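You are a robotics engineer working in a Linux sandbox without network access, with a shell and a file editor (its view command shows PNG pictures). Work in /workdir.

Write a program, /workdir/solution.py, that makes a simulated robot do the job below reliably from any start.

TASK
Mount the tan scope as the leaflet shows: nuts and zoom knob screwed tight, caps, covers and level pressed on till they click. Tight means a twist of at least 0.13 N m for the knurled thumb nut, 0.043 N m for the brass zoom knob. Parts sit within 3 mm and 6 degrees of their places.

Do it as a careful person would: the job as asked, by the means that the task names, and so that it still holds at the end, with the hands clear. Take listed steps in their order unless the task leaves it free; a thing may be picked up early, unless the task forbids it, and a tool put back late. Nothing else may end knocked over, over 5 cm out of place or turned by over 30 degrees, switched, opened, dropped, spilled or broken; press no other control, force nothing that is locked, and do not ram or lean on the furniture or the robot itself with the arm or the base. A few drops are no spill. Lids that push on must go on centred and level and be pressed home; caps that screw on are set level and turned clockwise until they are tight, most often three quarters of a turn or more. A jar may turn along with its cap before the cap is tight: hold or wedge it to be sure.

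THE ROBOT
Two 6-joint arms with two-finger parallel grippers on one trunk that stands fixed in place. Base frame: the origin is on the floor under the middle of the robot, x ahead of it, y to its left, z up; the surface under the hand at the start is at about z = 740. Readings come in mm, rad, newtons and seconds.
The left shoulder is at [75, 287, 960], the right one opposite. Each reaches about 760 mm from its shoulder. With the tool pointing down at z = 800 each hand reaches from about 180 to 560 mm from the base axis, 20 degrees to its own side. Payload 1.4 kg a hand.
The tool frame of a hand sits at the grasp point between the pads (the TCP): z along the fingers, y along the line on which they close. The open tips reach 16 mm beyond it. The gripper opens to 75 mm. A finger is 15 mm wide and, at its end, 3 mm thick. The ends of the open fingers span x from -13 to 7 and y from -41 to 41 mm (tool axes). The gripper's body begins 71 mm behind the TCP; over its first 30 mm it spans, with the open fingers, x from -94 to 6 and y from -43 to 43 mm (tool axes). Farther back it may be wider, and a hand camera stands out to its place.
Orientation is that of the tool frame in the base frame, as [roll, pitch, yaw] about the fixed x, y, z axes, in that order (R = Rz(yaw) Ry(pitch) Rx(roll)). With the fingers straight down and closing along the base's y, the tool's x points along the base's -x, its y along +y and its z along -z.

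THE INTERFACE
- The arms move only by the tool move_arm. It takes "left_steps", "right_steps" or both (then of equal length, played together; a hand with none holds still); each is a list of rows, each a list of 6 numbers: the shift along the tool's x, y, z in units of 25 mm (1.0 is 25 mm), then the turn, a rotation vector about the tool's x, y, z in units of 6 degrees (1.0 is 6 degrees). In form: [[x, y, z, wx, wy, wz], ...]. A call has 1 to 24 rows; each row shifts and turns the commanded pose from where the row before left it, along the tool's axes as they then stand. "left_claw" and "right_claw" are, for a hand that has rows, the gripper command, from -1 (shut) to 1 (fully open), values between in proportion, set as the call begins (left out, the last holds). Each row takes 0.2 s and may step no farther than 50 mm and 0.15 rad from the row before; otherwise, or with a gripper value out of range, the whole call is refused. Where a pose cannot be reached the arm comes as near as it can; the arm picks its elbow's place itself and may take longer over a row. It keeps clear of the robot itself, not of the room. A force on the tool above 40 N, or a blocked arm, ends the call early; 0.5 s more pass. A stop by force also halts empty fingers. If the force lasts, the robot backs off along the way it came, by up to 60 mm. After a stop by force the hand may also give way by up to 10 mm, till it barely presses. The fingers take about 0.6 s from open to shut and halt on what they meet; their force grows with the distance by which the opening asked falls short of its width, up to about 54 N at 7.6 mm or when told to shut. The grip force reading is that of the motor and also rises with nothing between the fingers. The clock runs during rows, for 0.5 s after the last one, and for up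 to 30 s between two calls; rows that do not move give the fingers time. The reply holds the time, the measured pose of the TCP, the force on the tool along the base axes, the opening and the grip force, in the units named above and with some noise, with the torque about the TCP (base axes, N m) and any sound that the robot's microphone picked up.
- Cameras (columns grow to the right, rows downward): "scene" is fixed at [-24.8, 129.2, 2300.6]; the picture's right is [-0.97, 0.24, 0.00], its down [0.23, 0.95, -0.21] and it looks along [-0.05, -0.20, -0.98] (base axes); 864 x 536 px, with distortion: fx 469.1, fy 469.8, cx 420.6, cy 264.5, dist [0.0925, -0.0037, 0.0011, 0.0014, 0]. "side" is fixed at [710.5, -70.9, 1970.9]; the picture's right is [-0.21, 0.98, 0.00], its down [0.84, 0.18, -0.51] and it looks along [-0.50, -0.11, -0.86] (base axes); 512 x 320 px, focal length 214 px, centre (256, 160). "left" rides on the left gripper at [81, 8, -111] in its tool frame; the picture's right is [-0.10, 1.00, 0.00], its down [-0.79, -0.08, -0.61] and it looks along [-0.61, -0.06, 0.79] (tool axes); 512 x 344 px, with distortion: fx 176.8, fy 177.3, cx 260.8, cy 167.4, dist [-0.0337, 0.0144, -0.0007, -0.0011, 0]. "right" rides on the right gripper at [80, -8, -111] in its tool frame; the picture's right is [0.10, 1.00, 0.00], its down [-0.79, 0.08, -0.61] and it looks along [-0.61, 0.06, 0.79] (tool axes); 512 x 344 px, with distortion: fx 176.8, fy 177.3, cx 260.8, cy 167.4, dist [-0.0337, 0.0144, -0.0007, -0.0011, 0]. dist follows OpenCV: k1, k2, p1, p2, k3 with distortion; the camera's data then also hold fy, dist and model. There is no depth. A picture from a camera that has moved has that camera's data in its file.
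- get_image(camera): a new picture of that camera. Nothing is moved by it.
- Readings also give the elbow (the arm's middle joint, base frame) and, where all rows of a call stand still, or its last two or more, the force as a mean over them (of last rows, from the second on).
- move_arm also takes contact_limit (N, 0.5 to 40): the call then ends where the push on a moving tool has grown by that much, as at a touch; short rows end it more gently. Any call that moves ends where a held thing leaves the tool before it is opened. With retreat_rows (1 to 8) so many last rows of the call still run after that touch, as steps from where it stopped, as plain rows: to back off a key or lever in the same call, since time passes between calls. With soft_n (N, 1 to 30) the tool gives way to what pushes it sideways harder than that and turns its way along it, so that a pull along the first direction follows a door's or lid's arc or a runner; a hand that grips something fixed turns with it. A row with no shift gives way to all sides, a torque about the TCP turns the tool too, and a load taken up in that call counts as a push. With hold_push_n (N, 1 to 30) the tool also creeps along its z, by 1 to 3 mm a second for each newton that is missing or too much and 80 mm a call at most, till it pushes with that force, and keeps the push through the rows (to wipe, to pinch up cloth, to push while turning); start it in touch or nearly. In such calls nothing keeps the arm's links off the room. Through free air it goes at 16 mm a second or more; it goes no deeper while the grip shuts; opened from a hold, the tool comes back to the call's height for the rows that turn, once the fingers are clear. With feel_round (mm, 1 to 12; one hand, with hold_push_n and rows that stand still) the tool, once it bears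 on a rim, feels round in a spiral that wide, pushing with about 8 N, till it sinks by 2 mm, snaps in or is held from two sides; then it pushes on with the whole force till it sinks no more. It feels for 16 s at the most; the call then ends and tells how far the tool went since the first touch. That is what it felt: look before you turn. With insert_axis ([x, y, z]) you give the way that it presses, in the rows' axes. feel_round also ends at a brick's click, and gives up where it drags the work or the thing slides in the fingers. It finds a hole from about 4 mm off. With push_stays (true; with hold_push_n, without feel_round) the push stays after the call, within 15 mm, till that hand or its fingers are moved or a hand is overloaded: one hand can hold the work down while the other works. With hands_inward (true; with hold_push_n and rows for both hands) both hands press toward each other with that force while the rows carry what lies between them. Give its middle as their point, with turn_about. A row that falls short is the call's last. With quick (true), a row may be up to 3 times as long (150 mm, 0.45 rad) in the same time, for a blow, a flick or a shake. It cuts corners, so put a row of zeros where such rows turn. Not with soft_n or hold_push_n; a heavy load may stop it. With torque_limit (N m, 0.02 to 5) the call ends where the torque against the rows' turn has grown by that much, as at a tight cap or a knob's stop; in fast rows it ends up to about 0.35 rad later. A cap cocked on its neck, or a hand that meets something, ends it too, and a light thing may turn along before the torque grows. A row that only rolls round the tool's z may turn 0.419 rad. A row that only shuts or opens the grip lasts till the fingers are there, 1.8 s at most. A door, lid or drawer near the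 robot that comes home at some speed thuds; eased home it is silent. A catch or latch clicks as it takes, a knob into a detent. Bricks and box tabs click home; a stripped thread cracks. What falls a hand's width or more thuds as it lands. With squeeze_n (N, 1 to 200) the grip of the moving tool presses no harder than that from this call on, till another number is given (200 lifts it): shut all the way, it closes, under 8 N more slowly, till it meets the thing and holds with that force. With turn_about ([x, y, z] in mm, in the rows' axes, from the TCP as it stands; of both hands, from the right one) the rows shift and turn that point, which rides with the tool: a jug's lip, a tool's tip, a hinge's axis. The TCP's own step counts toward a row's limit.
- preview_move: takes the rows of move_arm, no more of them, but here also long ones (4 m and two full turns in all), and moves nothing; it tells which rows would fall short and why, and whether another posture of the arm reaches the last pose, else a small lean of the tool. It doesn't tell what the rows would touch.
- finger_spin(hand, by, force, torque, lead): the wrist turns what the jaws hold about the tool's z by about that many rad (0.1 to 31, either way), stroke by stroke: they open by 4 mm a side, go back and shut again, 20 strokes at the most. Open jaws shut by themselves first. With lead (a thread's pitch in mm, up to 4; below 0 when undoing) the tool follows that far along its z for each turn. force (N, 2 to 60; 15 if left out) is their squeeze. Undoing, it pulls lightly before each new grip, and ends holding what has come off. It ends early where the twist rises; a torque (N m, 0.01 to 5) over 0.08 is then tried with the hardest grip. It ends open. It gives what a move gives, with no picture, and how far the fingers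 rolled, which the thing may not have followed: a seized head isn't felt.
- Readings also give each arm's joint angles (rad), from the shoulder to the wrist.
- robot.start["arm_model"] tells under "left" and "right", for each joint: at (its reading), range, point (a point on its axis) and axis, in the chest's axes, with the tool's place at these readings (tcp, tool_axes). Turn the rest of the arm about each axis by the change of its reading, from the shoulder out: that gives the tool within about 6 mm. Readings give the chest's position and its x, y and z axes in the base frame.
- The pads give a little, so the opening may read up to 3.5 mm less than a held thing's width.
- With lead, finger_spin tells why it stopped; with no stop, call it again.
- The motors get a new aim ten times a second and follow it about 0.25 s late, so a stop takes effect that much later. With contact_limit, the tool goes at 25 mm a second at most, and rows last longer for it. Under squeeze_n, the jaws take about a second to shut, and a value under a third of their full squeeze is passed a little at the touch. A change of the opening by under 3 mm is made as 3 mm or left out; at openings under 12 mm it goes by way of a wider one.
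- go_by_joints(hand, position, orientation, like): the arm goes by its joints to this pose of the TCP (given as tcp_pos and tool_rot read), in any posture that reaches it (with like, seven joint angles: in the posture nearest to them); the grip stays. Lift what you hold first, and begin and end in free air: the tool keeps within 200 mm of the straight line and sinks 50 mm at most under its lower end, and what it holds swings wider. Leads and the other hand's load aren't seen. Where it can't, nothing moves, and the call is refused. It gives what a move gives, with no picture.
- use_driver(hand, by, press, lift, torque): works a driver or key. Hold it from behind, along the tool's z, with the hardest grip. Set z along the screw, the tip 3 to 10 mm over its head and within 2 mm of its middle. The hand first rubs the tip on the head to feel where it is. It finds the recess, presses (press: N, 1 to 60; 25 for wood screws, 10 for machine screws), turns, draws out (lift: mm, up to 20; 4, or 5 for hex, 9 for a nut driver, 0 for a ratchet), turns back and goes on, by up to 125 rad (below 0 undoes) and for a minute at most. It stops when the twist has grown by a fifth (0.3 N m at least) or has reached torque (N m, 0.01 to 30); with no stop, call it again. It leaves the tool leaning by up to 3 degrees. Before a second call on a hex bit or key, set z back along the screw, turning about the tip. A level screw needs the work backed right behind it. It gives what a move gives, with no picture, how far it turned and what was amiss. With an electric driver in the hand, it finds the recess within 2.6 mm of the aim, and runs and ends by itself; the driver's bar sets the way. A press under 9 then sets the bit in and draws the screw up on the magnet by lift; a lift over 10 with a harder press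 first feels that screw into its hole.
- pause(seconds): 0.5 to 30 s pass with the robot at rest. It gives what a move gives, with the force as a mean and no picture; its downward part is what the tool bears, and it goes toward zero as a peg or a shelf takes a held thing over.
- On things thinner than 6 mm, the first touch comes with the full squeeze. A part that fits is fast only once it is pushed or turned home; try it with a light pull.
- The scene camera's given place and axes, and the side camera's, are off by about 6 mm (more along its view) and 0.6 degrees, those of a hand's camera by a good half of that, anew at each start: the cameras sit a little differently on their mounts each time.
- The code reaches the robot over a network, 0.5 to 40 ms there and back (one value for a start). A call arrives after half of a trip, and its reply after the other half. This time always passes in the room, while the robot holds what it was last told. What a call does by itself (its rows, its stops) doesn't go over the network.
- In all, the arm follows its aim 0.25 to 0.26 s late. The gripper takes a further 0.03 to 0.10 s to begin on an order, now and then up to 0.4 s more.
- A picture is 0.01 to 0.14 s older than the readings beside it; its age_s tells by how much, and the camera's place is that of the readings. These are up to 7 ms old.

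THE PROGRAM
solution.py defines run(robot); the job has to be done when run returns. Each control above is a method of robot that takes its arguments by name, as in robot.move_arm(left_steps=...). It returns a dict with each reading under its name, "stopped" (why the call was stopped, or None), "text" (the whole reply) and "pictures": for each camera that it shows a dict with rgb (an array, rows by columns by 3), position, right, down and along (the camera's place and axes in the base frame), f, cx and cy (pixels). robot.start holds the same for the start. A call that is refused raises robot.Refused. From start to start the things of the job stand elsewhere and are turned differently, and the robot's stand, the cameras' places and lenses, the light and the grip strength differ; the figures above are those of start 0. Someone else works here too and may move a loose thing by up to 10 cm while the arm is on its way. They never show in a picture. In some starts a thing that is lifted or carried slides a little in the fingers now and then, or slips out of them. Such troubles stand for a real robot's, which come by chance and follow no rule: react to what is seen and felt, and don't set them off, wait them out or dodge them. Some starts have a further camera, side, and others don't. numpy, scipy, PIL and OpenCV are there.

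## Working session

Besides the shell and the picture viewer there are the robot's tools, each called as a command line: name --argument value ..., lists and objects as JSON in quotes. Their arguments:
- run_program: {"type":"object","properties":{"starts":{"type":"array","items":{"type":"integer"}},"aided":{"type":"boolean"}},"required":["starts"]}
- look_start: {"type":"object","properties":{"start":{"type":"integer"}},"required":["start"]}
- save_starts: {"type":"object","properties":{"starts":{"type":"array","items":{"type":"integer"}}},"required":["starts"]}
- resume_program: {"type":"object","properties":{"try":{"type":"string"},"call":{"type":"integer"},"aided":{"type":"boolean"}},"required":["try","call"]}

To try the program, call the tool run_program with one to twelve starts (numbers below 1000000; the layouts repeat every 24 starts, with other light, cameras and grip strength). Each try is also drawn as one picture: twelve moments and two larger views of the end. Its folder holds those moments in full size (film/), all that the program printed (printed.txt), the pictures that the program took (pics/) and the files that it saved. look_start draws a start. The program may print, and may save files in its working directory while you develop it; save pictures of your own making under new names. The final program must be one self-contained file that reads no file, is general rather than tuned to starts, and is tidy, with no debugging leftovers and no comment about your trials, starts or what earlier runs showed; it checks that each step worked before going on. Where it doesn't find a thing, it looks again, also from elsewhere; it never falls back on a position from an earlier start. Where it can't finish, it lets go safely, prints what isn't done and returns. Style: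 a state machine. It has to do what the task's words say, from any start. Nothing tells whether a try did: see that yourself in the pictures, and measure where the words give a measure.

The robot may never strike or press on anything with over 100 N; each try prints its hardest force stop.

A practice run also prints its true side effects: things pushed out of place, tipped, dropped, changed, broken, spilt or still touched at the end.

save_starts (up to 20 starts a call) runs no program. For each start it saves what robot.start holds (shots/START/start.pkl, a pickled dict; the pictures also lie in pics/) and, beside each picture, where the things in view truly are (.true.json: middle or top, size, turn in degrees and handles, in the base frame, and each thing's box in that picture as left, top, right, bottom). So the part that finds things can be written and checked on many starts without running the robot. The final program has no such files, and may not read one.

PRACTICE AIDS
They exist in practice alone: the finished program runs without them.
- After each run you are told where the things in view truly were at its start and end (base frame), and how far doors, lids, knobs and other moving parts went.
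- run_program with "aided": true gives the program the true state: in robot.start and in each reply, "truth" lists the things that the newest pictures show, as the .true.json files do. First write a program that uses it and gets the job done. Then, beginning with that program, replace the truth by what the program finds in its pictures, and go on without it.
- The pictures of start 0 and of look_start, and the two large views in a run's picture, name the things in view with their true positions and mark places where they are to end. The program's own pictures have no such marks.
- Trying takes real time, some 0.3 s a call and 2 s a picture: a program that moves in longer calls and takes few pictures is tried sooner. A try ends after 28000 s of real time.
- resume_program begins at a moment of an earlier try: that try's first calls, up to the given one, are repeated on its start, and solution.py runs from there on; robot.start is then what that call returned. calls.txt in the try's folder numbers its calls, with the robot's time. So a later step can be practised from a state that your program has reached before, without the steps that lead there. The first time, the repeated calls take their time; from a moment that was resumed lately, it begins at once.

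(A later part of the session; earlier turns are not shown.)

```bash
cd /workdir && cat src/d_vision.py src/e_kinematics.py src/f_belief.py
```

```text
# ---------------------------------------------------------------------------
# Pictures: projection, ray casting and edge matching
# ---------------------------------------------------------------------------

# Brightness and two colour differences.
TO_OPPONENT = np.array([[0.33, 0.34, 0.33], [1.0, -1.0, 0.0], [0.45, 0.45, -0.9]])
PALETTE = np.array([look[0] for look in LOOKS.values()], float) @ TO_OPPONENT.T
SHADE_SPREAD, HUE_SPREAD, FLICKER = np.array([look[1:] for look in LOOKS.values()], float).T


def tone(opponent):
    """Log brightness and hue of colours."""
    bright = np.maximum(opponent[..., :1], 0) + 25
    return np.concatenate([np.log(bright), opponent[..., 1:] / bright], -1)


def misfit(tones, material, slack=0.0):
    """Squared distance of tones from a material's, in units of its spread."""
    gap = tones - tone(PALETTE)[material]
    return ((gap[..., 0] / SHADE_SPREAD[material]) ** 2
            + (gap[..., 1] ** 2 + gap[..., 2] ** 2) / (HUE_SPREAD[material] + slack) ** 2)


def edge_filters():
    """For each pair of materials: the colour mix that rises by 1 from the first to the
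    second, and how far that step stands out of the flicker."""
    step = PALETTE[None] - PALETTE[:, None]
    doubt = (SHADE_SPREAD * (PALETTE[:, 0] + 25)) ** 2
    doubt = np.minimum(doubt[None] + doubt[:, None], 1e4)
    step[..., 0] *= np.clip(1 - 0.8 * doubt / np.maximum(step[..., 0] ** 2, 1), 0, 1)
    noise = np.full(step.shape, 3.5 ** 2)
    noise[..., 0] = (FLICKER[None] ** 2 + FLICKER[:, None] ** 2) / 2
    power = (step ** 2 / noise).sum(-1)
    filters = step / noise / np.maximum(power, 1)[..., None]
    power[0, :] = power[:, 0] = 0
    return filters, np.sqrt(power)


EDGE_FILTER, EDGE_POWER = edge_filters()


class Picture:
    """One camera picture with its lens model."""

    def __init__(self, data):
        self.rgb = np.asarray(data["rgb"], np.float32)
        self.height, self.width = self.rgb.shape[:2]
        self.focal = np.array([data["f"], data.get("fy", data["f"])], float)
        self.centre = np.array([data["cx"], data["cy"]], float) - 0.5
        self.dist = np.array(data.get("dist", np.zeros(5)), float)
        axes = np.array([data["right"], data["down"], data["along"]], float).T
        self.given = pose(data["position"], Rotation.from_matrix(axes).as_matrix())
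        self.balance(np.ones(3))

    def balance(self, gain):
        """Takes the camera's brightness and colour cast out."""
        self.colour = cv2.GaussianBlur(self.rgb * np.float32(gain), (0, 0), 0.5)
        self.opponent = self.colour @ np.float32(TO_OPPONENT.T)

    def pixels(self, flat):
        """Pixels of points (x / z, y / z) of the camera's frame."""
        k1, k2, p1, p2, k3 = self.dist
        x, y = flat[..., 0], flat[..., 1]
        r2 = np.minimum(x * x + y * y, 4.0)
        scale = 1 + r2 * (k1 + r2 * (k2 + r2 * k3))
        bent = np.stack([x * scale + 2 * p1 * x * y + p2 * (r2 + 2 * x * x),
                         y * scale + p1 * (r2 + 2 * y * y) + 2 * p2 * x * y], -1)
        return bent * self.focal + self.centre

    def flat(self, pixels):
        pixels = np.asarray(pixels, float)
        flat = (pixels - self.centre) / self.focal
        for _ in range(6):
            flat = flat + (pixels - self.pixels(flat)) / self.focal
        return flat

    def inside(self, pixels, margin=2):
        return ((pixels >= margin) & (pixels < np.array([self.width, self.height]) - 1 - margin)).all(-1)

    def sample(self, image, pixels):
        """Image values at an (n, m, 2) array of pixels."""
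        pixels = np.float32(pixels)
        return cv2.remap(image, pixels[..., 0], pixels[..., 1], cv2.INTER_CUBIC,
                         borderMode=cv2.BORDER_REPLICATE)


def flatten(points):
    return points[..., :2] / np.maximum(points[..., 2:], 1e-3)


def rays_of(flat):
    return np.concatenate([flat, np.ones(flat.shape[:-1] + (1,))], -1)


def cast(bodies, flat):
    """First hit of each ray on (mesh, pose in the camera's frame) pairs.

    Gives the depth, the body's index (-1 for none), the material and the normal.
    """
    rays = np.float32(rays_of(flat))
    lengths = np.linalg.norm(rays, axis=1)
    depth = np.full(len(rays), np.inf)
    owner = np.full(len(rays), -1)
    material = np.zeros(len(rays), int)
    normal = np.zeros((len(rays), 3))
    for index, (mesh, frame) in enumerate(bodies):
        centre = apply(frame, mesh.centre)
        gap = centre @ centre - mesh.radius ** 2
        near = np.flatnonzero(rays @ centre > lengths * math.sqrt(gap)) if gap > 0 else np.arange(len(rays))
        if not len(near):
            continue
        corners = apply(frame, mesh.vertices)[mesh.faces]
        normals = mesh.normals @ frame[:3, :3].T
        offsets = (normals * corners[:, 0]).sum(1)
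        front = np.flatnonzero((offsets < -1e-6) & (corners[..., 2].max(1) > 1))
        if not len(front):
            continue
        corners = corners[front]
        walls = np.float32(unit(np.cross(corners, np.roll(corners, -1, 1))))
        for chunk in np.array_split(near, 1 + len(near) * len(front) // 400000):
            bundle = rays[chunk]
            hit = bundle @ walls[:, 0].T < 1e-6
            hit &= bundle @ walls[:, 1].T < 1e-6
            hit &= bundle @ walls[:, 2].T < 1e-6
            ray, face = np.nonzero(hit)
            ray, face = chunk[ray], front[face]
            distance = offsets[face] / np.minimum((rays[ray] * normals[face]).sum(1), -1e-9)
            order = np.argsort(-distance)
            order = order[distance[order] < depth[ray[order]]]
            ray, face = ray[order], face[order]
            depth[ray], owner[ray] = distance[order], index
            material[ray], normal[ray] = mesh.materials[face], normals[face]
    return depth, owner, material, normal


def edge_samples(mesh, frame, picture, spacing):
    """Points along the outlines and creases of a mesh, with their directions, in its own frame."""
    vertices = apply(frame, mesh.vertices)
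    facing = ((mesh.normals @ frame[:3, :3].T) * vertices[mesh.faces[:, 0]]).sum(1) < 0
    first, second = facing[mesh.edge_faces].T
    chosen = np.flatnonzero((first != second) | (mesh.sharp & first))
    start, end = vertices[mesh.edges[chosen, 0]], vertices[mesh.edges[chosen, 1]]
    ahead = np.maximum(start[:, 2], end[:, 2]) > 25
    chosen, start, end = chosen[ahead], start[ahead], end[ahead]
    with np.errstate(divide="ignore", invalid="ignore"):
        cut = (25 - start[:, 2]) / (end[:, 2] - start[:, 2])
    low, high = np.where(start[:, 2] < 25, cut, 0.0), np.where(end[:, 2] < 25, cut, 1.0)
    a, b = start + low[:, None] * (end - start), start + high[:, None] * (end - start)
    length = np.linalg.norm(flatten(a) - flatten(b), axis=1) * picture.focal[0]
    total = np.r_[0, np.cumsum(np.minimum(length / spacing, 150))]
    marks = np.arange(0.5, total[-1])
    k = np.searchsorted(total, marks) - 1
    share = (marks - total[k]) / (total[k + 1] - total[k])
    share = share / b[k, 2] / (share / b[k, 2] + (1 - share) / a[k, 2])
    start, end = mesh.vertices[mesh.edges[chosen[k], 0]], mesh.vertices[mesh.edges[chosen[k], 1]]
    return start + (low[k] + share * (high[k] - low[k]))[:, None] * (end - start), end - start


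class Edges:
    """The visible model edges of a scene, each with its match strength across the edge."""

    STEP = 0.5

    def __init__(self, picture, bodies, members, reach, spacing=2.0):
        """members are the indices of the bodies to be matched; reach and spacing are in pixels."""
        self.picture = picture
        rows = []
        for index in members:
            mesh, frame = bodies[index]
            local, tangent = edge_samples(mesh, frame, picture, spacing * (1 + mesh.radius / 300))
            rows.append((np.full(len(local), index), local, apply(frame, local), tangent @ frame[:3, :3].T))
        self.owner, self.local, self.points, tangent = (np.concatenate(column) for column in zip(*rows))
        self.flat = flatten(self.points)
        run = unit(tangent[:, :2] - self.flat * tangent[:, 2:])
        self.across = np.stack([-run[:, 1], run[:, 0]], 1)
        self.keep(picture.inside(picture.pixels(self.flat)) & (np.abs(self.flat) < 1.8).all(1))
        self.keep(cast(bodies, self.flat)[0] > self.points[:, 2] - 1.0)
        self.offsets = np.arange(-reach, reach + 0.01, self.STEP)
        self.strength = self.trust = np.zeros((0, len(self.offsets)))
        self.weight = self.outward = np.zeros(0)
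        if len(self.owner):
            self.measure(bodies)

    def keep(self, mask):
        for name, value in vars(self).items():
            if name != "offsets" and isinstance(value, np.ndarray):
                setattr(self, name, value[mask])

    def beside(self, offsets):
        steps = np.asarray(offsets)[None, :, None] / self.picture.focal[0]
        return self.flat[:, None] + steps * self.across[:, None]

    def measure(self, bodies):
        count = len(self.owner)
        depth, owner, material, normal = cast(bodies, self.beside([-2.4, -0.8, 0.8, 2.4]).reshape(-1, 2))
        depth, owner, material = (value.reshape(count, 4) for value in (depth, owner, material))
        normal = normal.reshape(count, 4, 3)
        wide = np.arange(self.offsets[0] - 2, self.offsets[-1] + 2.01, self.STEP)
        pixels = self.picture.pixels(self.beside(wide))
        line = self.picture.sample(self.picture.opponent, pixels)
        first, second = material[:, 1], material[:, 2]
        slope = line[:, 6:-2] - line[:, 2:-6]
        unsure = EDGE_POWER[first, second] < 4
        signed = np.maximum(np.einsum("nmc,nc->nm", slope, EDGE_FILTER[first, second]), 0)
        either = np.linalg.norm(slope, axis=2) / (25 + 2 * (FLICKER[first] + FLICKER[second]))[:, None]
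        tones = tone(line)
        slack = 0.1 * np.linalg.norm(tone(PALETTE)[first, 1:] - tone(PALETTE)[second, 1:], axis=1)[:, None]
        doubt = misfit(tones[:, :-8], first[:, None], slack) + misfit(tones[:, 8:], second[:, None], slack)
        strength = np.where(unsure[:, None], either, signed)
        self.trust = 1 / (1 + (doubt / 14) ** 2)
        self.strength = strength * self.picture.inside(pixels[:, 4:-4], 1)
        self.outward = 1.0 * (owner[:, 1] == self.owner) - (owner[:, 2] == self.owner)
        plain = material[:, 1] == material[:, 2]
        flush = plain & ((normal[:, 1] * normal[:, 2]).sum(1) > 0.8)
        crowded = ((material[:, 0] != material[:, 1]) | (material[:, 2] != material[:, 3]))
        hidden = ((depth[:, 1:3] < self.points[:, 2:] - 3) & (owner[:, 1:3] != self.owner[:, None])).any(1)
        self.weight = np.where(plain, 0.25, 1.0) * np.where(crowded, 0.4, 1.0) * np.where(unsure & ~plain, 0.4, 1.0)
        self.keep(~flush & ~hidden)

    def match(self, guess, spread):
        """Where the edge lies across each sample, near the guess, and how clearly it shows."""
        strength = self.strength
        peak = np.zeros(strength.shape, bool)
        peak[:, 1:-1] = (strength[:, 1:-1] >= strength[:, :-2]) & (strength[:, 1:-1] > strength[:, 2:])
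        away = (self.offsets[None] - guess[:, None]) / np.reshape(spread, (-1, 1))
        best = np.argmax(np.minimum(strength, 0.6) * self.trust * peak * np.exp(-0.5 * away ** 2), 1)
        rows = np.arange(len(best))
        best = np.clip(best, 1, len(self.offsets) - 2)
        left, middle, right = strength[rows, best - 1], strength[rows, best], strength[rows, best + 1]
        fine = np.clip(0.5 * (left - right) / np.minimum(left - 2 * middle + right, -1e-6), -1, 1)
        clarity = np.clip((middle - 0.08) / 0.25, 0, 1) * self.trust[rows, best] * peak[rows, best]
        return self.offsets[best] + fine * self.STEP, clarity

    def shift_of(self, points):
        """How far the samples have moved across their edges when they lie at these points."""
        return ((flatten(points) - self.flat) * self.across).sum(-1) * self.picture.focal[0]

    def gradient(self, points):
        """Pixels across the edge per millimetre along the camera's axes."""
        lateral = self.across * self.picture.focal[0] / points[:, 2:]
        return np.c_[lateral, -(lateral * flatten(points)).sum(1)]


    def jacobian(self, points, origin):
        """Pixels across the edge per unit of a twist about the origin."""
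        gradient = self.gradient(points)
        return np.c_[gradient, np.cross(points - origin, gradient)]

    def search(self, origin, doubt):
        """The twist within the doubt (a covariance) that best lays the edges on the picture's."""
        values, vectors = np.linalg.eigh(doubt)
        root = vectors * np.sqrt(np.maximum(values, 0))
        slopes = self.jacobian(self.points, origin) @ root / self.STEP
        gain = np.float32(self.weight[:, None] * self.trust * np.minimum(self.strength, 0.6))
        rows, middle = np.arange(len(gain)), len(self.offsets) // 2
        draws = np.random.default_rng(0)
        mean, scatter = np.zeros(6), 1.3 * np.eye(6)
        for _ in range(7):
            blur = max(0.35 * math.sqrt(((slopes @ scatter) ** 2).sum(1).mean()), 1.0)
            table = cv2.GaussianBlur(gain, (0, 1), blur) * math.sqrt(blur)
            tries = mean + draws.standard_normal((240, 6)) @ scatter.T
            columns = np.clip(np.rint(tries @ slopes.T).astype(int) + middle, 0, 2 * middle)
            scores = table[rows, columns].mean(1) - 0.002 * (tries ** 2).sum(1)
            best = tries[np.argsort(-scores)[:24]]
            mean = best.mean(0)
            scatter = np.linalg.cholesky(0.75 * np.cov(best.T) + 0.25 * scatter @ scatter.T)
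        return root @ mean


class Fit:
    """Some bodies of a scene fitted to a picture as one rigid thing.

    The twist is about the first body's origin, along the camera's axes. 'share' is the part of
    the outline that was found, 'amount' how much outline there was to find.
    """

    def __init__(self, picture, bodies, members, doubt, accept=None):
        self.origin = bodies[members[0]][1][:3, 3]
        self.twist, self.share, self.amount = np.zeros(6), 0.0, 0.0
        self.information = self.pull = None
        edges = self.edges(picture, bodies, members, 3.0, accept)
        if edges.weight.sum() < 6:
            return
        slopes = edges.jacobian(edges.points, self.origin)
        blur = math.sqrt(np.percentile(((slopes @ doubt) * slopes).sum(1), 80))
        if blur > 1.0:
            wide = self.edges(picture, bodies, members, min(round(2.7 * blur + 2), 30), accept)
            self.twist = wide.search(self.origin, doubt)
        for spreads in ((2.5, 1.8), (1.5, 1.2, 1.2)):
            if self.twist.any():
                edges = self.edges(picture, bodies, members, 4.0, accept)
            if edges.weight.sum() < 6:
                return
            self.refine(edges, doubt, spreads)
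        self.amount = edges.weight.sum()

    def motion(self):
        return nudged(pose(self.origin), self.twist) @ pose(-self.origin)

    def edges(self, picture, bodies, members, reach, accept):
        motion = self.motion()
        moved = [(mesh, motion @ frame if index in members else frame) for index, (mesh, frame) in enumerate(bodies)]
        edges = Edges(picture, moved, members, reach)
        if accept:
            edges.keep(accept(edges))
        return edges

    def refine(self, edges, doubt, spreads):
        """Robust Gauss-Newton steps; the whole outline may seem a little swollen or shrunk."""
        unmoved = apply(inverse(self.motion()), edges.points)
        for spread in spreads:
            points = apply(self.motion(), unmoved)
            expected = edges.shift_of(points)
            found, clarity = edges.match(expected, spread)
            miss = found - expected
            weight = edges.weight * clarity / (1 + (2 * miss / spread) ** 2)
            self.share = (edges.weight * clarity * np.exp(-0.5 * (miss / 0.9) ** 2)).sum() / edges.weight.sum()
            slopes = np.c_[edges.jacobian(points, self.origin + self.twist[:3]), edges.outward]
            information = slopes.T @ (slopes * weight[:, None]) / 0.6 ** 2
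            pull = slopes.T @ (weight * miss) / 0.6 ** 2
            swell = information[:6, 6] / (information[6, 6] + 1 / 0.25 ** 2)
            self.information = information[:6, :6] - np.outer(swell, information[6, :6])
            self.pull = pull[:6] - swell * pull[6] + self.information @ self.twist
            self.twist = doubt @ np.linalg.solve(np.eye(6) + self.information @ doubt, self.pull)


# ---------------------------------------------------------------------------
# Kinematics of one arm: swing, shoulder, elbow, wrist pitch, wrist lean, roll
# ---------------------------------------------------------------------------

SHOULDER = {"left": np.array([60.0, 300.0, 960.0]), "right": np.array([60.0, -300.0, 960.0])}
HIP, UPPER_ARM, FOREARM, WRIST_LINK = 20.0, 264.0, np.array([245.0, 0.0, 60.0]), 74.0
WRIST_TO_TCP = np.array([44.0, 0.0, 166.3])
LOWEST = np.array([-1.7, -1.53, 0.3, -1.53, -1.53, -2.05])
HIGHEST = np.array([1.7, 2.05, 3.05, 1.53, 1.53, 2.05])


def joints_from_reading(side, angles):
    sign = 1 if side == "right" else -1
    return np.array([sign * angles[0], angles[1], angles[3], angles[4],
                     sign * (math.pi / 2 - angles[5]), -sign * angles[6]])


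def chain(side, joints):
    """The tool's pose, and a point on each joint's axis with that axis."""
    swing = turn(Z * joints[0])
    shoulder = SHOULDER[side] + swing[:, 0] * HIP
    elbow = shoulder + swing @ turn(Y * joints[1])[:, 2] * UPPER_ARM
    knuckle = elbow + swing @ turn(Y * (joints[1] + joints[2] - math.pi / 2)) @ FOREARM
    pitched = swing @ turn(Y * (joints[1:4].sum() - math.pi))
    wrist = knuckle - pitched[:, 2] * WRIST_LINK
    leaned = pitched @ turn(X * joints[4])
    axes = leaned @ turn(Z * joints[5]) @ DOWN
    return (pose(wrist + axes @ WRIST_TO_TCP, axes),
            np.array([SHOULDER[side], shoulder, elbow, knuckle, wrist, wrist]),
            np.array([Z, swing[:, 1], swing[:, 1], swing[:, 1], pitched[:, 0], leaned[:, 2]]))


def forward(side, joints):
    return chain(side, joints)[0]


def solve(side, tools):
    """Joints for one tool pose or a stack of them; past full stretch the elbow goes beyond its limit."""
    axes = tools[..., :3, :3]
    wrist = tools[..., :3, 3] - axes @ WRIST_TO_TCP - SHOULDER[side]
    swing = np.arctan2(wrist[..., 1], wrist[..., 0])
    level = axes @ DOWN
    cos, sin = np.cos(swing)[..., None], np.sin(swing)[..., None]
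    ahead = cos * level[..., 0, :] + sin * level[..., 1, :]
    aside = cos * level[..., 1, :] - sin * level[..., 0, :]
    pitch = np.arctan2(ahead[..., 2], level[..., 2, 2])
    out = np.hypot(wrist[..., 0], wrist[..., 1]) - HIP + WRIST_LINK * np.sin(pitch)
    up = wrist[..., 2] + WRIST_LINK * np.cos(pitch)
    forearm = norm(FOREARM)
    fold = (out ** 2 + up ** 2 - UPPER_ARM ** 2 - forearm ** 2) / (2 * UPPER_ARM * forearm)
    bend = np.arccos(np.clip(fold, -1, 1))
    shoulder = np.arctan2(out, up) - np.arctan2(forearm * np.sin(bend), UPPER_ARM + forearm * np.cos(bend))
    elbow = bend + math.atan2(FOREARM[2], FOREARM[0])
    return np.stack([swing, shoulder, elbow - np.maximum(fold - 1, 0), pitch + math.pi - shoulder - elbow,
                     -np.arcsin(np.clip(aside[..., 2], -1, 1)), np.arctan2(aside[..., 0], aside[..., 1])], -1)


def room_in_joints(joints):
    """Distance to the nearest joint limit; a nearly straight elbow counts as one."""
    room = np.minimum(joints - LOWEST, HIGHEST - joints)
    room[..., 2] = np.minimum(room[..., 2], (joints[..., 2] - LOWEST[2] - 0.1) / 3)
    return room.min(-1)


def gravity_torques(tool, points, axes, load):
    """N m on each joint from the links' weight and a load (kg) at the fingers."""
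    masses = [(1, 1.47, points[1:3].mean(0)), (2, 0.98, points[2:4].mean(0)), (3, 0.87, points[4]),
              (5, 0.7, apply(tool, (-41, 0, -91))), (5, load, tool[:3, 3])]
    torques = np.zeros(6)
    for last, mass, centre in masses:
        moments = (np.cross(centre - points, -Z) * axes).sum(1)
        torques[:last + 1] += 9.81e-3 * mass * moments[:last + 1]
    return torques


# ---------------------------------------------------------------------------
# What is known of the scene: a tree of frames with one Kalman filter over their errors
# ---------------------------------------------------------------------------

def spreads(shift, degrees):
    """Standard deviations of a twist."""
    return np.r_[np.broadcast_to(shift, 3), np.broadcast_to(degrees, 3) * DEG]


def carried_to(point):
    """Takes a twist about the base's origin to the same motion about the point."""
    matrix = np.eye(6)
    matrix[:3, 3:] = np.cross(np.eye(3), point).T
    return matrix


def both(rotation):
    return np.kron(np.eye(2), rotation[:3, :3])


class Belief:
    """The covariance of all frames' errors; corrections go straight into the frames."""

    def __init__(self):
        self.cover = np.zeros((0, 0))
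        self.frames = []

    def enrol(self, frame, spread):
        slot = slice(len(self.cover), len(self.cover) + len(spread))
        self.cover = np.pad(self.cover, (0, len(spread)))
        self.cover[slot, slot] = np.diag(spread ** 2)
        self.frames.append(frame)
        return slot

    def rewrite(self, slot, rows):
        """The errors in the slot become these combinations of all present errors."""
        self.cover[slot] = rows @ self.cover
        self.cover[:, slot] = self.cover @ rows.T

    def learn(self, rows, information, pull):
        """Takes in a measurement of 'rows' times the errors, given in information form."""
        cross = self.cover @ rows.T
        gain = cross @ np.linalg.inv(np.eye(len(rows)) + information @ rows @ cross)
        self.cover = self.cover - gain @ information @ cross.T
        self.cover = (self.cover + self.cover.T) / 2
        correction = gain @ pull
        for frame in self.frames:
            frame.correct(correction[frame.slot])


class Frame:
    """A pose in its parent's frame; its error is a twist along the parent's axes."""

    def __init__(self, belief, parent, local, spread):
        self.belief, self.parent, self.local = belief, parent, local
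        self.slot = belief.enrol(self, spread)

    @property
    def pose(self):
        return self.parent.pose @ self.local if self.parent else self.local

    def correct(self, twist):
        self.local = nudged(self.local, twist)

    def own_motion(self):
        return carried_to(-self.pose[:3, 3]) @ both(self.parent.pose if self.parent else np.eye(4))

    def motion(self):
        """This frame's twist about the base's origin for each error."""
        rows = self.parent.motion() if self.parent else np.zeros((6, len(self.belief.cover)))
        rows[:, self.slot] += self.own_motion()
        return rows

    def motion_against(self, other):
        """This frame's twist about its own origin, along the other's axes, for each error."""
        return both(other.pose).T @ carried_to(self.pose[:3, 3]) @ (self.motion() - other.motion())

    def doubt_against(self, other):
        rows = self.motion_against(other)
        return rows @ self.belief.cover @ rows.T

    def loosen(self, spread):
        self.belief.cover[self.slot, self.slot] += np.diag(spread ** 2)

    def forget(self, keep, spread):
        """Scales the error down, by one factor or one for each part, and adds fresh doubt."""
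        rows = np.zeros((6, len(self.belief.cover)))
        rows[:, self.slot] = np.eye(6) * keep
        self.belief.rewrite(self.slot, rows)
        self.loosen(spread)

    def set(self, parent, local, spread):
        self.parent, self.local = parent, local
        self.forget(0.0, spread)

    def hand_to(self, parent):
        """From now on the frame moves with another parent."""
        rows = self.motion_against(parent)
        self.local = inverse(parent.pose) @ self.pose
        self.parent = parent
        self.belief.rewrite(self.slot, rows)


class Body(Frame):
    """A frame with a shape. It takes part in the scene once it has been found."""

    def __init__(self, belief, kind, parent=None, spread=None):
        super().__init__(belief, parent, pose(), spreads(0, 0) if spread is None else spread)
        self.kind = kind
        self.found = spread is not None

    @property
    def mesh(self):
        return SHAPES[self.kind]


class Linkage:
    """Where an arm's links truly are: each joint has an offset, some backlash and some sag."""

    SPREAD = DEG * np.r_[[1.8] * 6, 0.12, 0, 0, 0, 0.1, 0.1, 0, 0.06, 0.08, 0.2, 0.2, 0]
    EXPECTED = DEG * np.r_[[0.0] * 6, 0.2, 0, 0, 0, 0.05, 0.05, 0, 0.08, 0.08, 0.1, 0.1, 0]

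    def __init__(self, belief, side):
        self.belief, self.side = belief, side
        self.slot = belief.enrol(self, self.SPREAD)
        self.values = self.EXPECTED.copy()
        self.lag, self.load = np.zeros(6), 0.0
        self.joints = self.reading = self.pose = None

    def lag_at(self, joints):
        """On which side of its backlash each joint will be after a steady move to these angles."""
        return np.clip(self.lag + (joints - self.joints) / np.maximum(self.values[6:12], 0.08 * DEG), -1, 1)

    def causes(self, joints, lag):
        torques = gravity_torques(*chain(self.side, joints), self.load)
        return np.c_[np.eye(6), -np.diag(lag), np.diag(torques)]

    def follow(self, joints, reading):
        if self.joints is not None:
            self.lag = self.lag_at(joints)
        self.joints, self.reading = joints, reading
        self.effects = self.causes(joints, self.lag)
        self.residue = inverse(forward(self.side, joints)) @ reading
        self.correct(0.0)

    def correct(self, change):
        self.values = self.values + change
        self.true_joints = self.joints + self.effects @ self.values
        tool, self.points, self.axes = chain(self.side, self.true_joints)
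        self.pose = tool @ self.residue

    def motion(self):
        rows = np.zeros((6, len(self.belief.cover)))
        rows[:, self.slot] = np.r_[np.cross(self.points, self.axes).T, self.axes.T] @ self.effects
        return rows

    def joints_for(self, links):
        """The joint readings at which the last link truly has this pose; may be a stack."""
        true = solve(self.side, links @ inverse(self.residue))
        if true.ndim > 1:
            return true - self.values[:6]
        lag = np.clip(self.lag + (true - self.true_joints) / (0.06 * DEG), -1, 1)
        return true - self.causes(true, lag) @ self.values
```

```bash
cd /workdir && cat src/g_arm.py src/h_world.py src/i_plan.py
```

```text
# ---------------------------------------------------------------------------
# One arm: its readings, its moves and its fingers
# ---------------------------------------------------------------------------

WIDEST = 75.0
PLAY = spreads(1.2, 0.25)
STILL = [0.0] * 6


class Trouble(Exception):
    """A step went wrong in a way that looking again may mend."""


def reading_of(reply, side):
    return pose(reply[side + "_tcp_pos"], Rotation.from_euler("xyz", reply[side + "_tool_rot"]).as_matrix())


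class Hand(Frame):
    """The tool frame: the last link and a little play that changes as the arm moves."""

    kind, found, opening = "hand", True, WIDEST

    @property
    def mesh(self):
        return hand_shape(round(self.opening, 1))


class Arm:
    def __init__(self, robot, belief, side):
        self.robot, self.side = robot, side
        self.links = Linkage(belief, side)
        self.hand = Hand(belief, self.links, pose(), PLAY)
        self.command = reading_of(robot.start, side)
        self.mount = inverse(self.command) @ Picture(robot.start["pictures"][side]).given
        self.camera = Frame(belief, self.hand, self.mount, spreads((3, 2.5, 4), 0.3))
        self.held = self.gain = None
        self.links.follow(joints_from_reading(side, robot.start[side + "_joint angles"]), self.command)
        self.take(robot.start)

    @property
    def tool(self):
        return self.hand.pose

    def take(self, reply):
        """Takes in the readings after a call."""
        reading = reading_of(reply, self.side)
        joints = joints_from_reading(self.side, reply[self.side + "_joint angles"])
        keep = math.exp(-travel_of(twist_between(self.links.reading, reading)) / 300)
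        lag = self.links.lag
        self.links.follow(joints, reading)
        self.hand.correct(-(1 - keep) * twist_between(pose(), self.hand.local))
        self.hand.forget(keep, PLAY * math.sqrt(1.005 - keep ** 2 + 0.02 * abs(lag - self.links.lag)[0]))
        self.hand.opening = reply[self.side + "_gripper_width"]
        self.force = np.array(reply[self.side + "_contact_force"], float)
        self.torque = np.array(reply[self.side + "_torque"], float)
        self.stopped, self.text = reply.get("stopped"), reply.get("text", "")

    def picture(self):
        return Picture(self.robot.get_image(camera=self.side)["pictures"][self.side])

    def joints_for(self, tools):
        return self.links.joints_for(tools @ inverse(self.hand.local))

    def tool_at(self, joints):
        true = joints + self.links.effects @ self.links.values
        return forward(self.side, true) @ self.links.residue @ self.hand.local

    def reading_at(self, joints):
        return forward(self.side, joints) @ self.links.residue

    def send(self, rows, opening=None, **options):
        options[self.side + "_steps"] = rows
        if opening is not None:
            options[self.side + "_claw"] = float(np.clip(2 * opening / WIDEST - 1, -1, 1))
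        self.take(self.robot.move_arm(**options))

    def drive(self, commands, rest=1, **options):
        """Takes the commanded pose through these poses, a row each; False if the move was stopped."""
        rows = []
        for command in commands:
            step = inverse(self.command) @ command
            rows.append(np.r_[step[:3, 3] / 25, rotvec(step) / (6 * DEG)].tolist())
            self.command = command
        rows += [STILL] * rest
        for part in np.array_split(rows, math.ceil(len(rows) / 24)):
            self.send(part.tolist(), **options)
            if self.stopped:
                break
        if self.stopped or norm(self.command[:3, 3] - self.links.reading[:3, 3]) > 12:
            self.command = self.links.reading
        return not self.stopped

    def line_to(self, tool, step, gain=1.0):
        """Commands that move the tool straight to a pose, 'step' millimetres a row at most."""
        twist = gain * twist_between(self.links.reading, self.reading_at(self.joints_for(tool)))
        count = max(math.ceil(norm(twist[:3]) / step), math.ceil(norm(twist[3:]) / min(0.12, step / 100)), 1)
        return [nudged(self.command, twist * k / count) for k in range(1, count + 1)]

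    def glide(self, tool, step=12.0, **options):
        return self.drive(self.line_to(tool, step), **options)

    def miss(self, tool, loose=None):
        """How far the tool is from a pose; along the loose direction it counts for less."""
        twist = twist_between(self.tool, tool)
        if loose is not None:
            twist[:3] -= 0.7 * loose * (twist[:3] @ loose)
        return math.hypot(norm(twist[:3]), 25 * norm(twist[3:]))

    def settle(self, tool, within=0.7, tries=6, loose=None):
        """The joints stick and slip, so the last millimetre takes several cautious steps."""
        for _ in range(tries):
            miss = self.miss(tool, loose)
            if miss < within:
                break
            self.drive(self.line_to(tool, 6.0, max(0.5, 1 - 1 / miss)), rest=0)
        return self.miss(tool, loose)

    def sweep(self, path, **options):
        """Follows a finely sampled joint path, easing in and out."""
        commands = [self.command] + [self.reading_at(joints) for joints in path[1:]]
        steps = [twist_between(a, b) for a, b in zip(commands, commands[1:])]
        length = np.r_[0, np.cumsum([max(norm(step[:3]) / 42, norm(step[3:]) / 0.13) for step in steps])]
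        count = math.ceil(length[-1] + 2)
        speeds = np.minimum(np.minimum(np.arange(1, count + 1) / 2, np.arange(count, 0, -1) / 3), 1)
        rows = []
        for mark in np.cumsum(speeds) / speeds.sum() * length[-1]:
            k = min(np.searchsorted(length, mark), len(steps)) - 1
            rows.append(nudged(commands[k], steps[k] * (mark - length[k]) / max(length[k + 1] - length[k], 1e-9)))
        return self.drive(rows, **options)

    def fingers(self, opening, **options):
        self.send([STILL], opening=opening, **options)
        return self.hand.opening


# ---------------------------------------------------------------------------
# The scene: looking at it and keeping clear of it
# ---------------------------------------------------------------------------

PART_KINDS = ["scope", "red strap", "plain strap", "nut", "nut", "nut", "nut", "knob",
              "large cap", "small cap", "big cover", "small cover", "level"]


def fingertips_only(edges):
    return (edges.local[:, 2] > -38) & (edges.local[:, 0] > -30) & (edges.outward != 0)


class World:
    def __init__(self, robot):
        self.belief = belief = Belief()
        self.arms = [Arm(robot, belief, side) for side in ("left", "right")]
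        self.board = Body(belief, "board", spread=spreads(0, 0))
        self.table = Body(belief, "table", self.board, spreads(0, 0))
        self.stands = Body(belief, "stands", self.board, spreads((0.5, 0.5, 0.2), 0.03))
        self.jig = Body(belief, "jig", self.board, spreads((1, 1, 0.2), (0.1, 0.1, 0.3)))
        self.fixtures = [self.board, self.table, self.stands, self.jig]
        self.parts = [Body(belief, kind) for kind in PART_KINDS]

    def part(self, kind):
        return next(part for part in self.parts if part.kind == kind)

    def other(self, arm):
        return self.arms[arm is self.arms[0]]

    def bodies(self):
        return [body for body in self.fixtures + self.parts + [arm.hand for arm in self.arms] if body.found]

    def scene(self, arm):
        """Each body's mesh and its pose before an arm's camera."""
        eye = inverse(arm.camera.pose)
        return [(body.mesh, eye @ body.pose) for body in self.bodies()]

    def picture(self, arm):
        """A new picture with the colour cast taken out, by the board's green."""
        picture = arm.picture()
        pixels = np.mgrid[4:picture.width:9, 4:picture.height:9].reshape(2, -1).T
        material = cast(self.scene(arm), picture.flat(pixels))[2]
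        colours = picture.rgb[pixels[:, 1], pixels[:, 0]][material == MATERIAL["green"]]
        colours = colours[(colours[:, 1] > 0.97 * colours.max(1)) & (colours[:, 1] > 45)]
        if len(colours) > 60:
            arm.gain = np.array(LOOKS["green"][0]) / np.median(colours, 0)
        picture.balance(np.ones(3) if arm.gain is None else arm.gain)
        return picture

    def fit(self, arm, picture, group, extra=None):
        bodies = self.bodies()
        doubt = group[0].doubt_against(arm.camera) + self.bias(arm, group[0])
        if extra is not None:
            doubt = doubt + np.diag(extra ** 2)
        return Fit(picture, self.scene(arm), [bodies.index(body) for body in group], doubt,
                   fingertips_only if group[0].kind == "hand" else None)

    def bias(self, arm, body):
        """The covariance of what a fit gets wrong however long the outline is."""
        place = apply(inverse(arm.camera.pose), body.pose[:3, 3])
        sight, distance = unit(place), norm(place)
        result = np.diag(spreads(0.05 + distance / 1000, 0.1 + 8 / body.mesh.radius) ** 2)
        result[:3, :3] += np.outer(sight, sight) * (0.003 * distance) ** 2
        return result

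    def learn(self, arm, body, fit, extra=None):
        bias = self.bias(arm, body) + (0 if extra is None else np.diag(extra ** 2))
        soften = np.linalg.inv(np.eye(6) + fit.information @ bias)
        self.belief.learn(body.motion_against(arm.camera), soften @ fit.information, soften @ fit.pull)

    def look(self, arm, picture=None):
        """Takes a picture and corrects the belief by it. Gives each body's fit."""
        picture = picture or self.picture(arm)
        standing = [body for body in self.bodies() if body is self.board or body.parent in self.fixtures
                    and body is not self.table]
        doubt = self.board.doubt_against(arm.camera)
        if np.trace(doubt[3:, 3:]) > (1.2 * DEG) ** 2:
            fit = self.fit(arm, picture, standing)
            if fit.share > 0.2:
                self.learn(arm, self.board, fit, spreads(1.0, 0.3))
        order = [self.jig, self.board, self.stands] + [part for part in self.parts if part.found]
        if not arm.held:
            order.append(arm.hand)
        fits = {}
        for body in order:
            fits[body] = fit = self.fit(arm, picture, [body])
            if fit.share > 0.25 and fit.amount > 10:
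                self.learn(arm, body, fit)
        return fits

    def obstacles(self, without=()):
        """Surface points of everything on the table, in the base frame."""
        held = [arm.held for arm in self.arms]
        return np.vstack([apply(body.pose, body.mesh.cloud) for body in [self.stands, self.jig] + self.parts
                          if body.found and body not in without and body not in held])


class Clearance:
    """Measures how far the hand stays from what stands on the table now."""

    def __init__(self, world, without=()):
        self.points = world.obstacles(without)
        self.to_board = inverse(world.board.pose)

    def of(self, hulls, tool, limit=25.0):
        corners = apply(self.to_board @ tool, np.vstack([hull.corners for hull in hulls]))
        beside = (np.abs(corners[:, :2]) - BOARD_HALF).max(1)
        floor = (corners[:, 2] + np.clip(beside - 3, 0, BOARD_THICKNESS)).min()
        near = self.points[np.abs(self.points[:, 1] - tool[1, 3]) < 260]
        local = apply(inverse(tool), near)
        local = local[(np.abs(local - (0, 0, -80)) < (125 + limit, 175 + limit, 135 + limit)).all(1)]
        return min([floor] + [hull.distance(local, limit) for hull in hulls])

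    def of_hand(self, opening, tool):
        """The fingertips' clearance; the rest of the hand needs more, so its clearance counts less."""
        hulls = hand_hulls(round(opening))
        return min(self.of(hulls[4:6], tool, 10), self.of(hulls[:4], tool, 15) / 1.5, self.of(hulls[6:], tool) / 2.5)

    def overhang(self, tool):
        """How far the hand reaches out over the board's far side and ends, where other things may stand."""
        corners = apply(self.to_board @ tool, np.vstack([hull.corners for hull in hand_hulls(40)]))
        far = corners[:, 0] - 0.3 * corners[:, 2] - BOARD_HALF[0]
        ends = np.abs(corners[:, 1]) - 0.5 * corners[:, 2] - BOARD_HALF[1]
        return max(far.max(), ends.max(), 0.0)


# ---------------------------------------------------------------------------
# Planning: routes through free air, and grips that suit both ends of a move
# ---------------------------------------------------------------------------

def joint_path(corners):
    """A finely sampled path along joint-space corners, with the corners rounded."""
    path = [corners[0]]
    for start, end in zip(corners, corners[1:]):
        count = math.ceil(np.abs(end - start) @ (500, 450, 350, 250, 150, 100) / 25)
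        path += [start + (end - start) * k / count for k in range(1, count + 1)]
    path = np.array(path)
    for _ in range(3):
        path[1:-1] = (path[:-2] + 2 * path[1:-1] + path[2:]) / 4
    return path


def route(world, arm, goal, opening):
    """The lowest joint path to a tool pose that keeps the hand and its load clear."""
    hulls = list(hand_hulls(round(opening)))
    if arm.held:
        hulls.append(Hull(apply(arm.held.local, arm.held.mesh.vertices)))
    corners = np.vstack([hull.corners for hull in hulls])
    clearance = Clearance(world)
    ends = [(arm.links.joints, arm.tool), (arm.joints_for(goal), goal)]
    gaps = [clearance.of(hulls, tool) for _, tool in ends]

    def raised(joints, tool, height):
        lift = height - apply(clearance.to_board @ tool, corners)[:, 2].min()
        return np.clip(arm.joints_for(shifted(tool, Z * lift)), LOWEST + 0.04, HIGHEST - 0.04) if lift > 0 else joints

    def lack(joints):
        tool = arm.tool_at(joints)
        need = min([18] + [gap - 2 + 0.15 * norm(tool[:3, 3] - end[:3, 3]) for gap, (_, end) in zip(gaps, ends)])
        return need - clearance.of(hulls, tool)

    for height in (-50, 60, 100, 130, 160, 200):
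        path = joint_path([ends[0][0], raised(*ends[0], height), raised(*ends[1], height), ends[1][0]])
        if all(lack(joints) <= 0 for joints in path[1:-1]):
            return path
    raise Trouble("no free way for the %s hand" % arm.side)


class Grip:
    """A tool pose in a part's frame, with the part's width between the pads."""

    def __init__(self, point, closing, approach, width, cost=0.0, depth=9.0):
        axes = np.array([np.cross(closing, approach), closing, approach]).T
        self.local = pose(np.asarray(point) - axes @ (-1, 0, depth), axes)
        self.width, self.cost = width, cost


def leaned_grips(point, closing, approach, width, leans, cost=0.0, lean_cost=0.02, depth=9.0):
    """Grips leaned about the closing line, with the camera on either side."""
    return [Grip(point, sign * closing, rot(closing, lean) @ approach, width, cost + lean_cost * abs(lean), depth)
            for lean in leans for sign in (1, -1)]


def spins(count):
    return np.array([pose(rotation=rot(Z, 360 * k / count)) for k in range(count)])


class Stance:
    """One way for an arm to be at a part: the part's frame there, and what it costs."""

    def __init__(self, frame, cost):
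        self.frame, self.cost = frame, cost


class Site:
    """Equally good frames of a part at one place, and the way in along which the hand comes."""

    def __init__(self, world, frames, way_in, without=(), extra_cost=None):
        self.frames, self.way_in, self.extra_cost = np.array(frames), way_in, extra_cost
        self.clearance = Clearance(world, without)

    def estimates(self, arm, grip):
        """A lower bound of each frame's cost, by reach alone."""
        tools = self.frames @ grip.local
        before = tools.copy()
        before[:, :3, 3] -= self.way_in(self.frames, tools)
        room = np.minimum(room_in_joints(arm.joints_for(tools)), room_in_joints(arm.joints_for(before)))
        costs = np.where(room > 0.03, 0.12 / np.maximum(room, 0.03), np.inf)
        return costs + self.extra_cost(self.frames, tools) if self.extra_cost else costs

    def best(self, estimates, grip, opening, bound):
        """The cheapest stance that is clear of everything, if it costs less than the bound."""
        best = None
        for index in np.argsort(estimates):
            if estimates[index] >= bound:
                break
            frame = self.frames[index]
            tool = frame @ grip.local
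            gap = self.clearance.of_hand(opening, tool)
            if gap > 1:
                gap = min(gap, self.clearance.of_hand(opening, shifted(tool, -self.way_in(frame, tool))))
            if gap > 1:
                cost = estimates[index] + max(10 / gap - 1.5, 0) + self.clearance.overhang(tool) / 25
                if cost < bound:
                    best, bound = Stance(frame, cost), cost
        return best


class Plan:
    def __init__(self, arm, grip, stances):
        self.arm, self.grip, self.stances = arm, grip, stances
        self.cost = grip.cost + sum(stance.cost for stance in stances)


def choose(arms, grips, sites, bound=30.0):
    """The cheapest arm and grip with a stance at each site, or None."""
    options = []
    for arm, grip in itertools.product(arms, grips):
        estimates = [site.estimates(arm, grip) for site in sites]
        options.append((grip.cost + sum(costs.min() for costs in estimates), arm, grip, estimates))
    best = None
    for least, arm, grip, estimates in sorted(options, key=lambda option: option[0]):
        stances = []
        for site, costs in zip(sites, estimates):
            stance = least < bound and site.best(costs, grip, opening_for(grip.width), bound - least + costs.min())
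            if not stance:
                break
            stances.append(stance)
            least += stance.cost - costs.min()
        else:
            best = Plan(arm, grip, stances)
            bound = best.cost
    return best


def opening_for(width):
    return min(width + 13, WIDEST)
```

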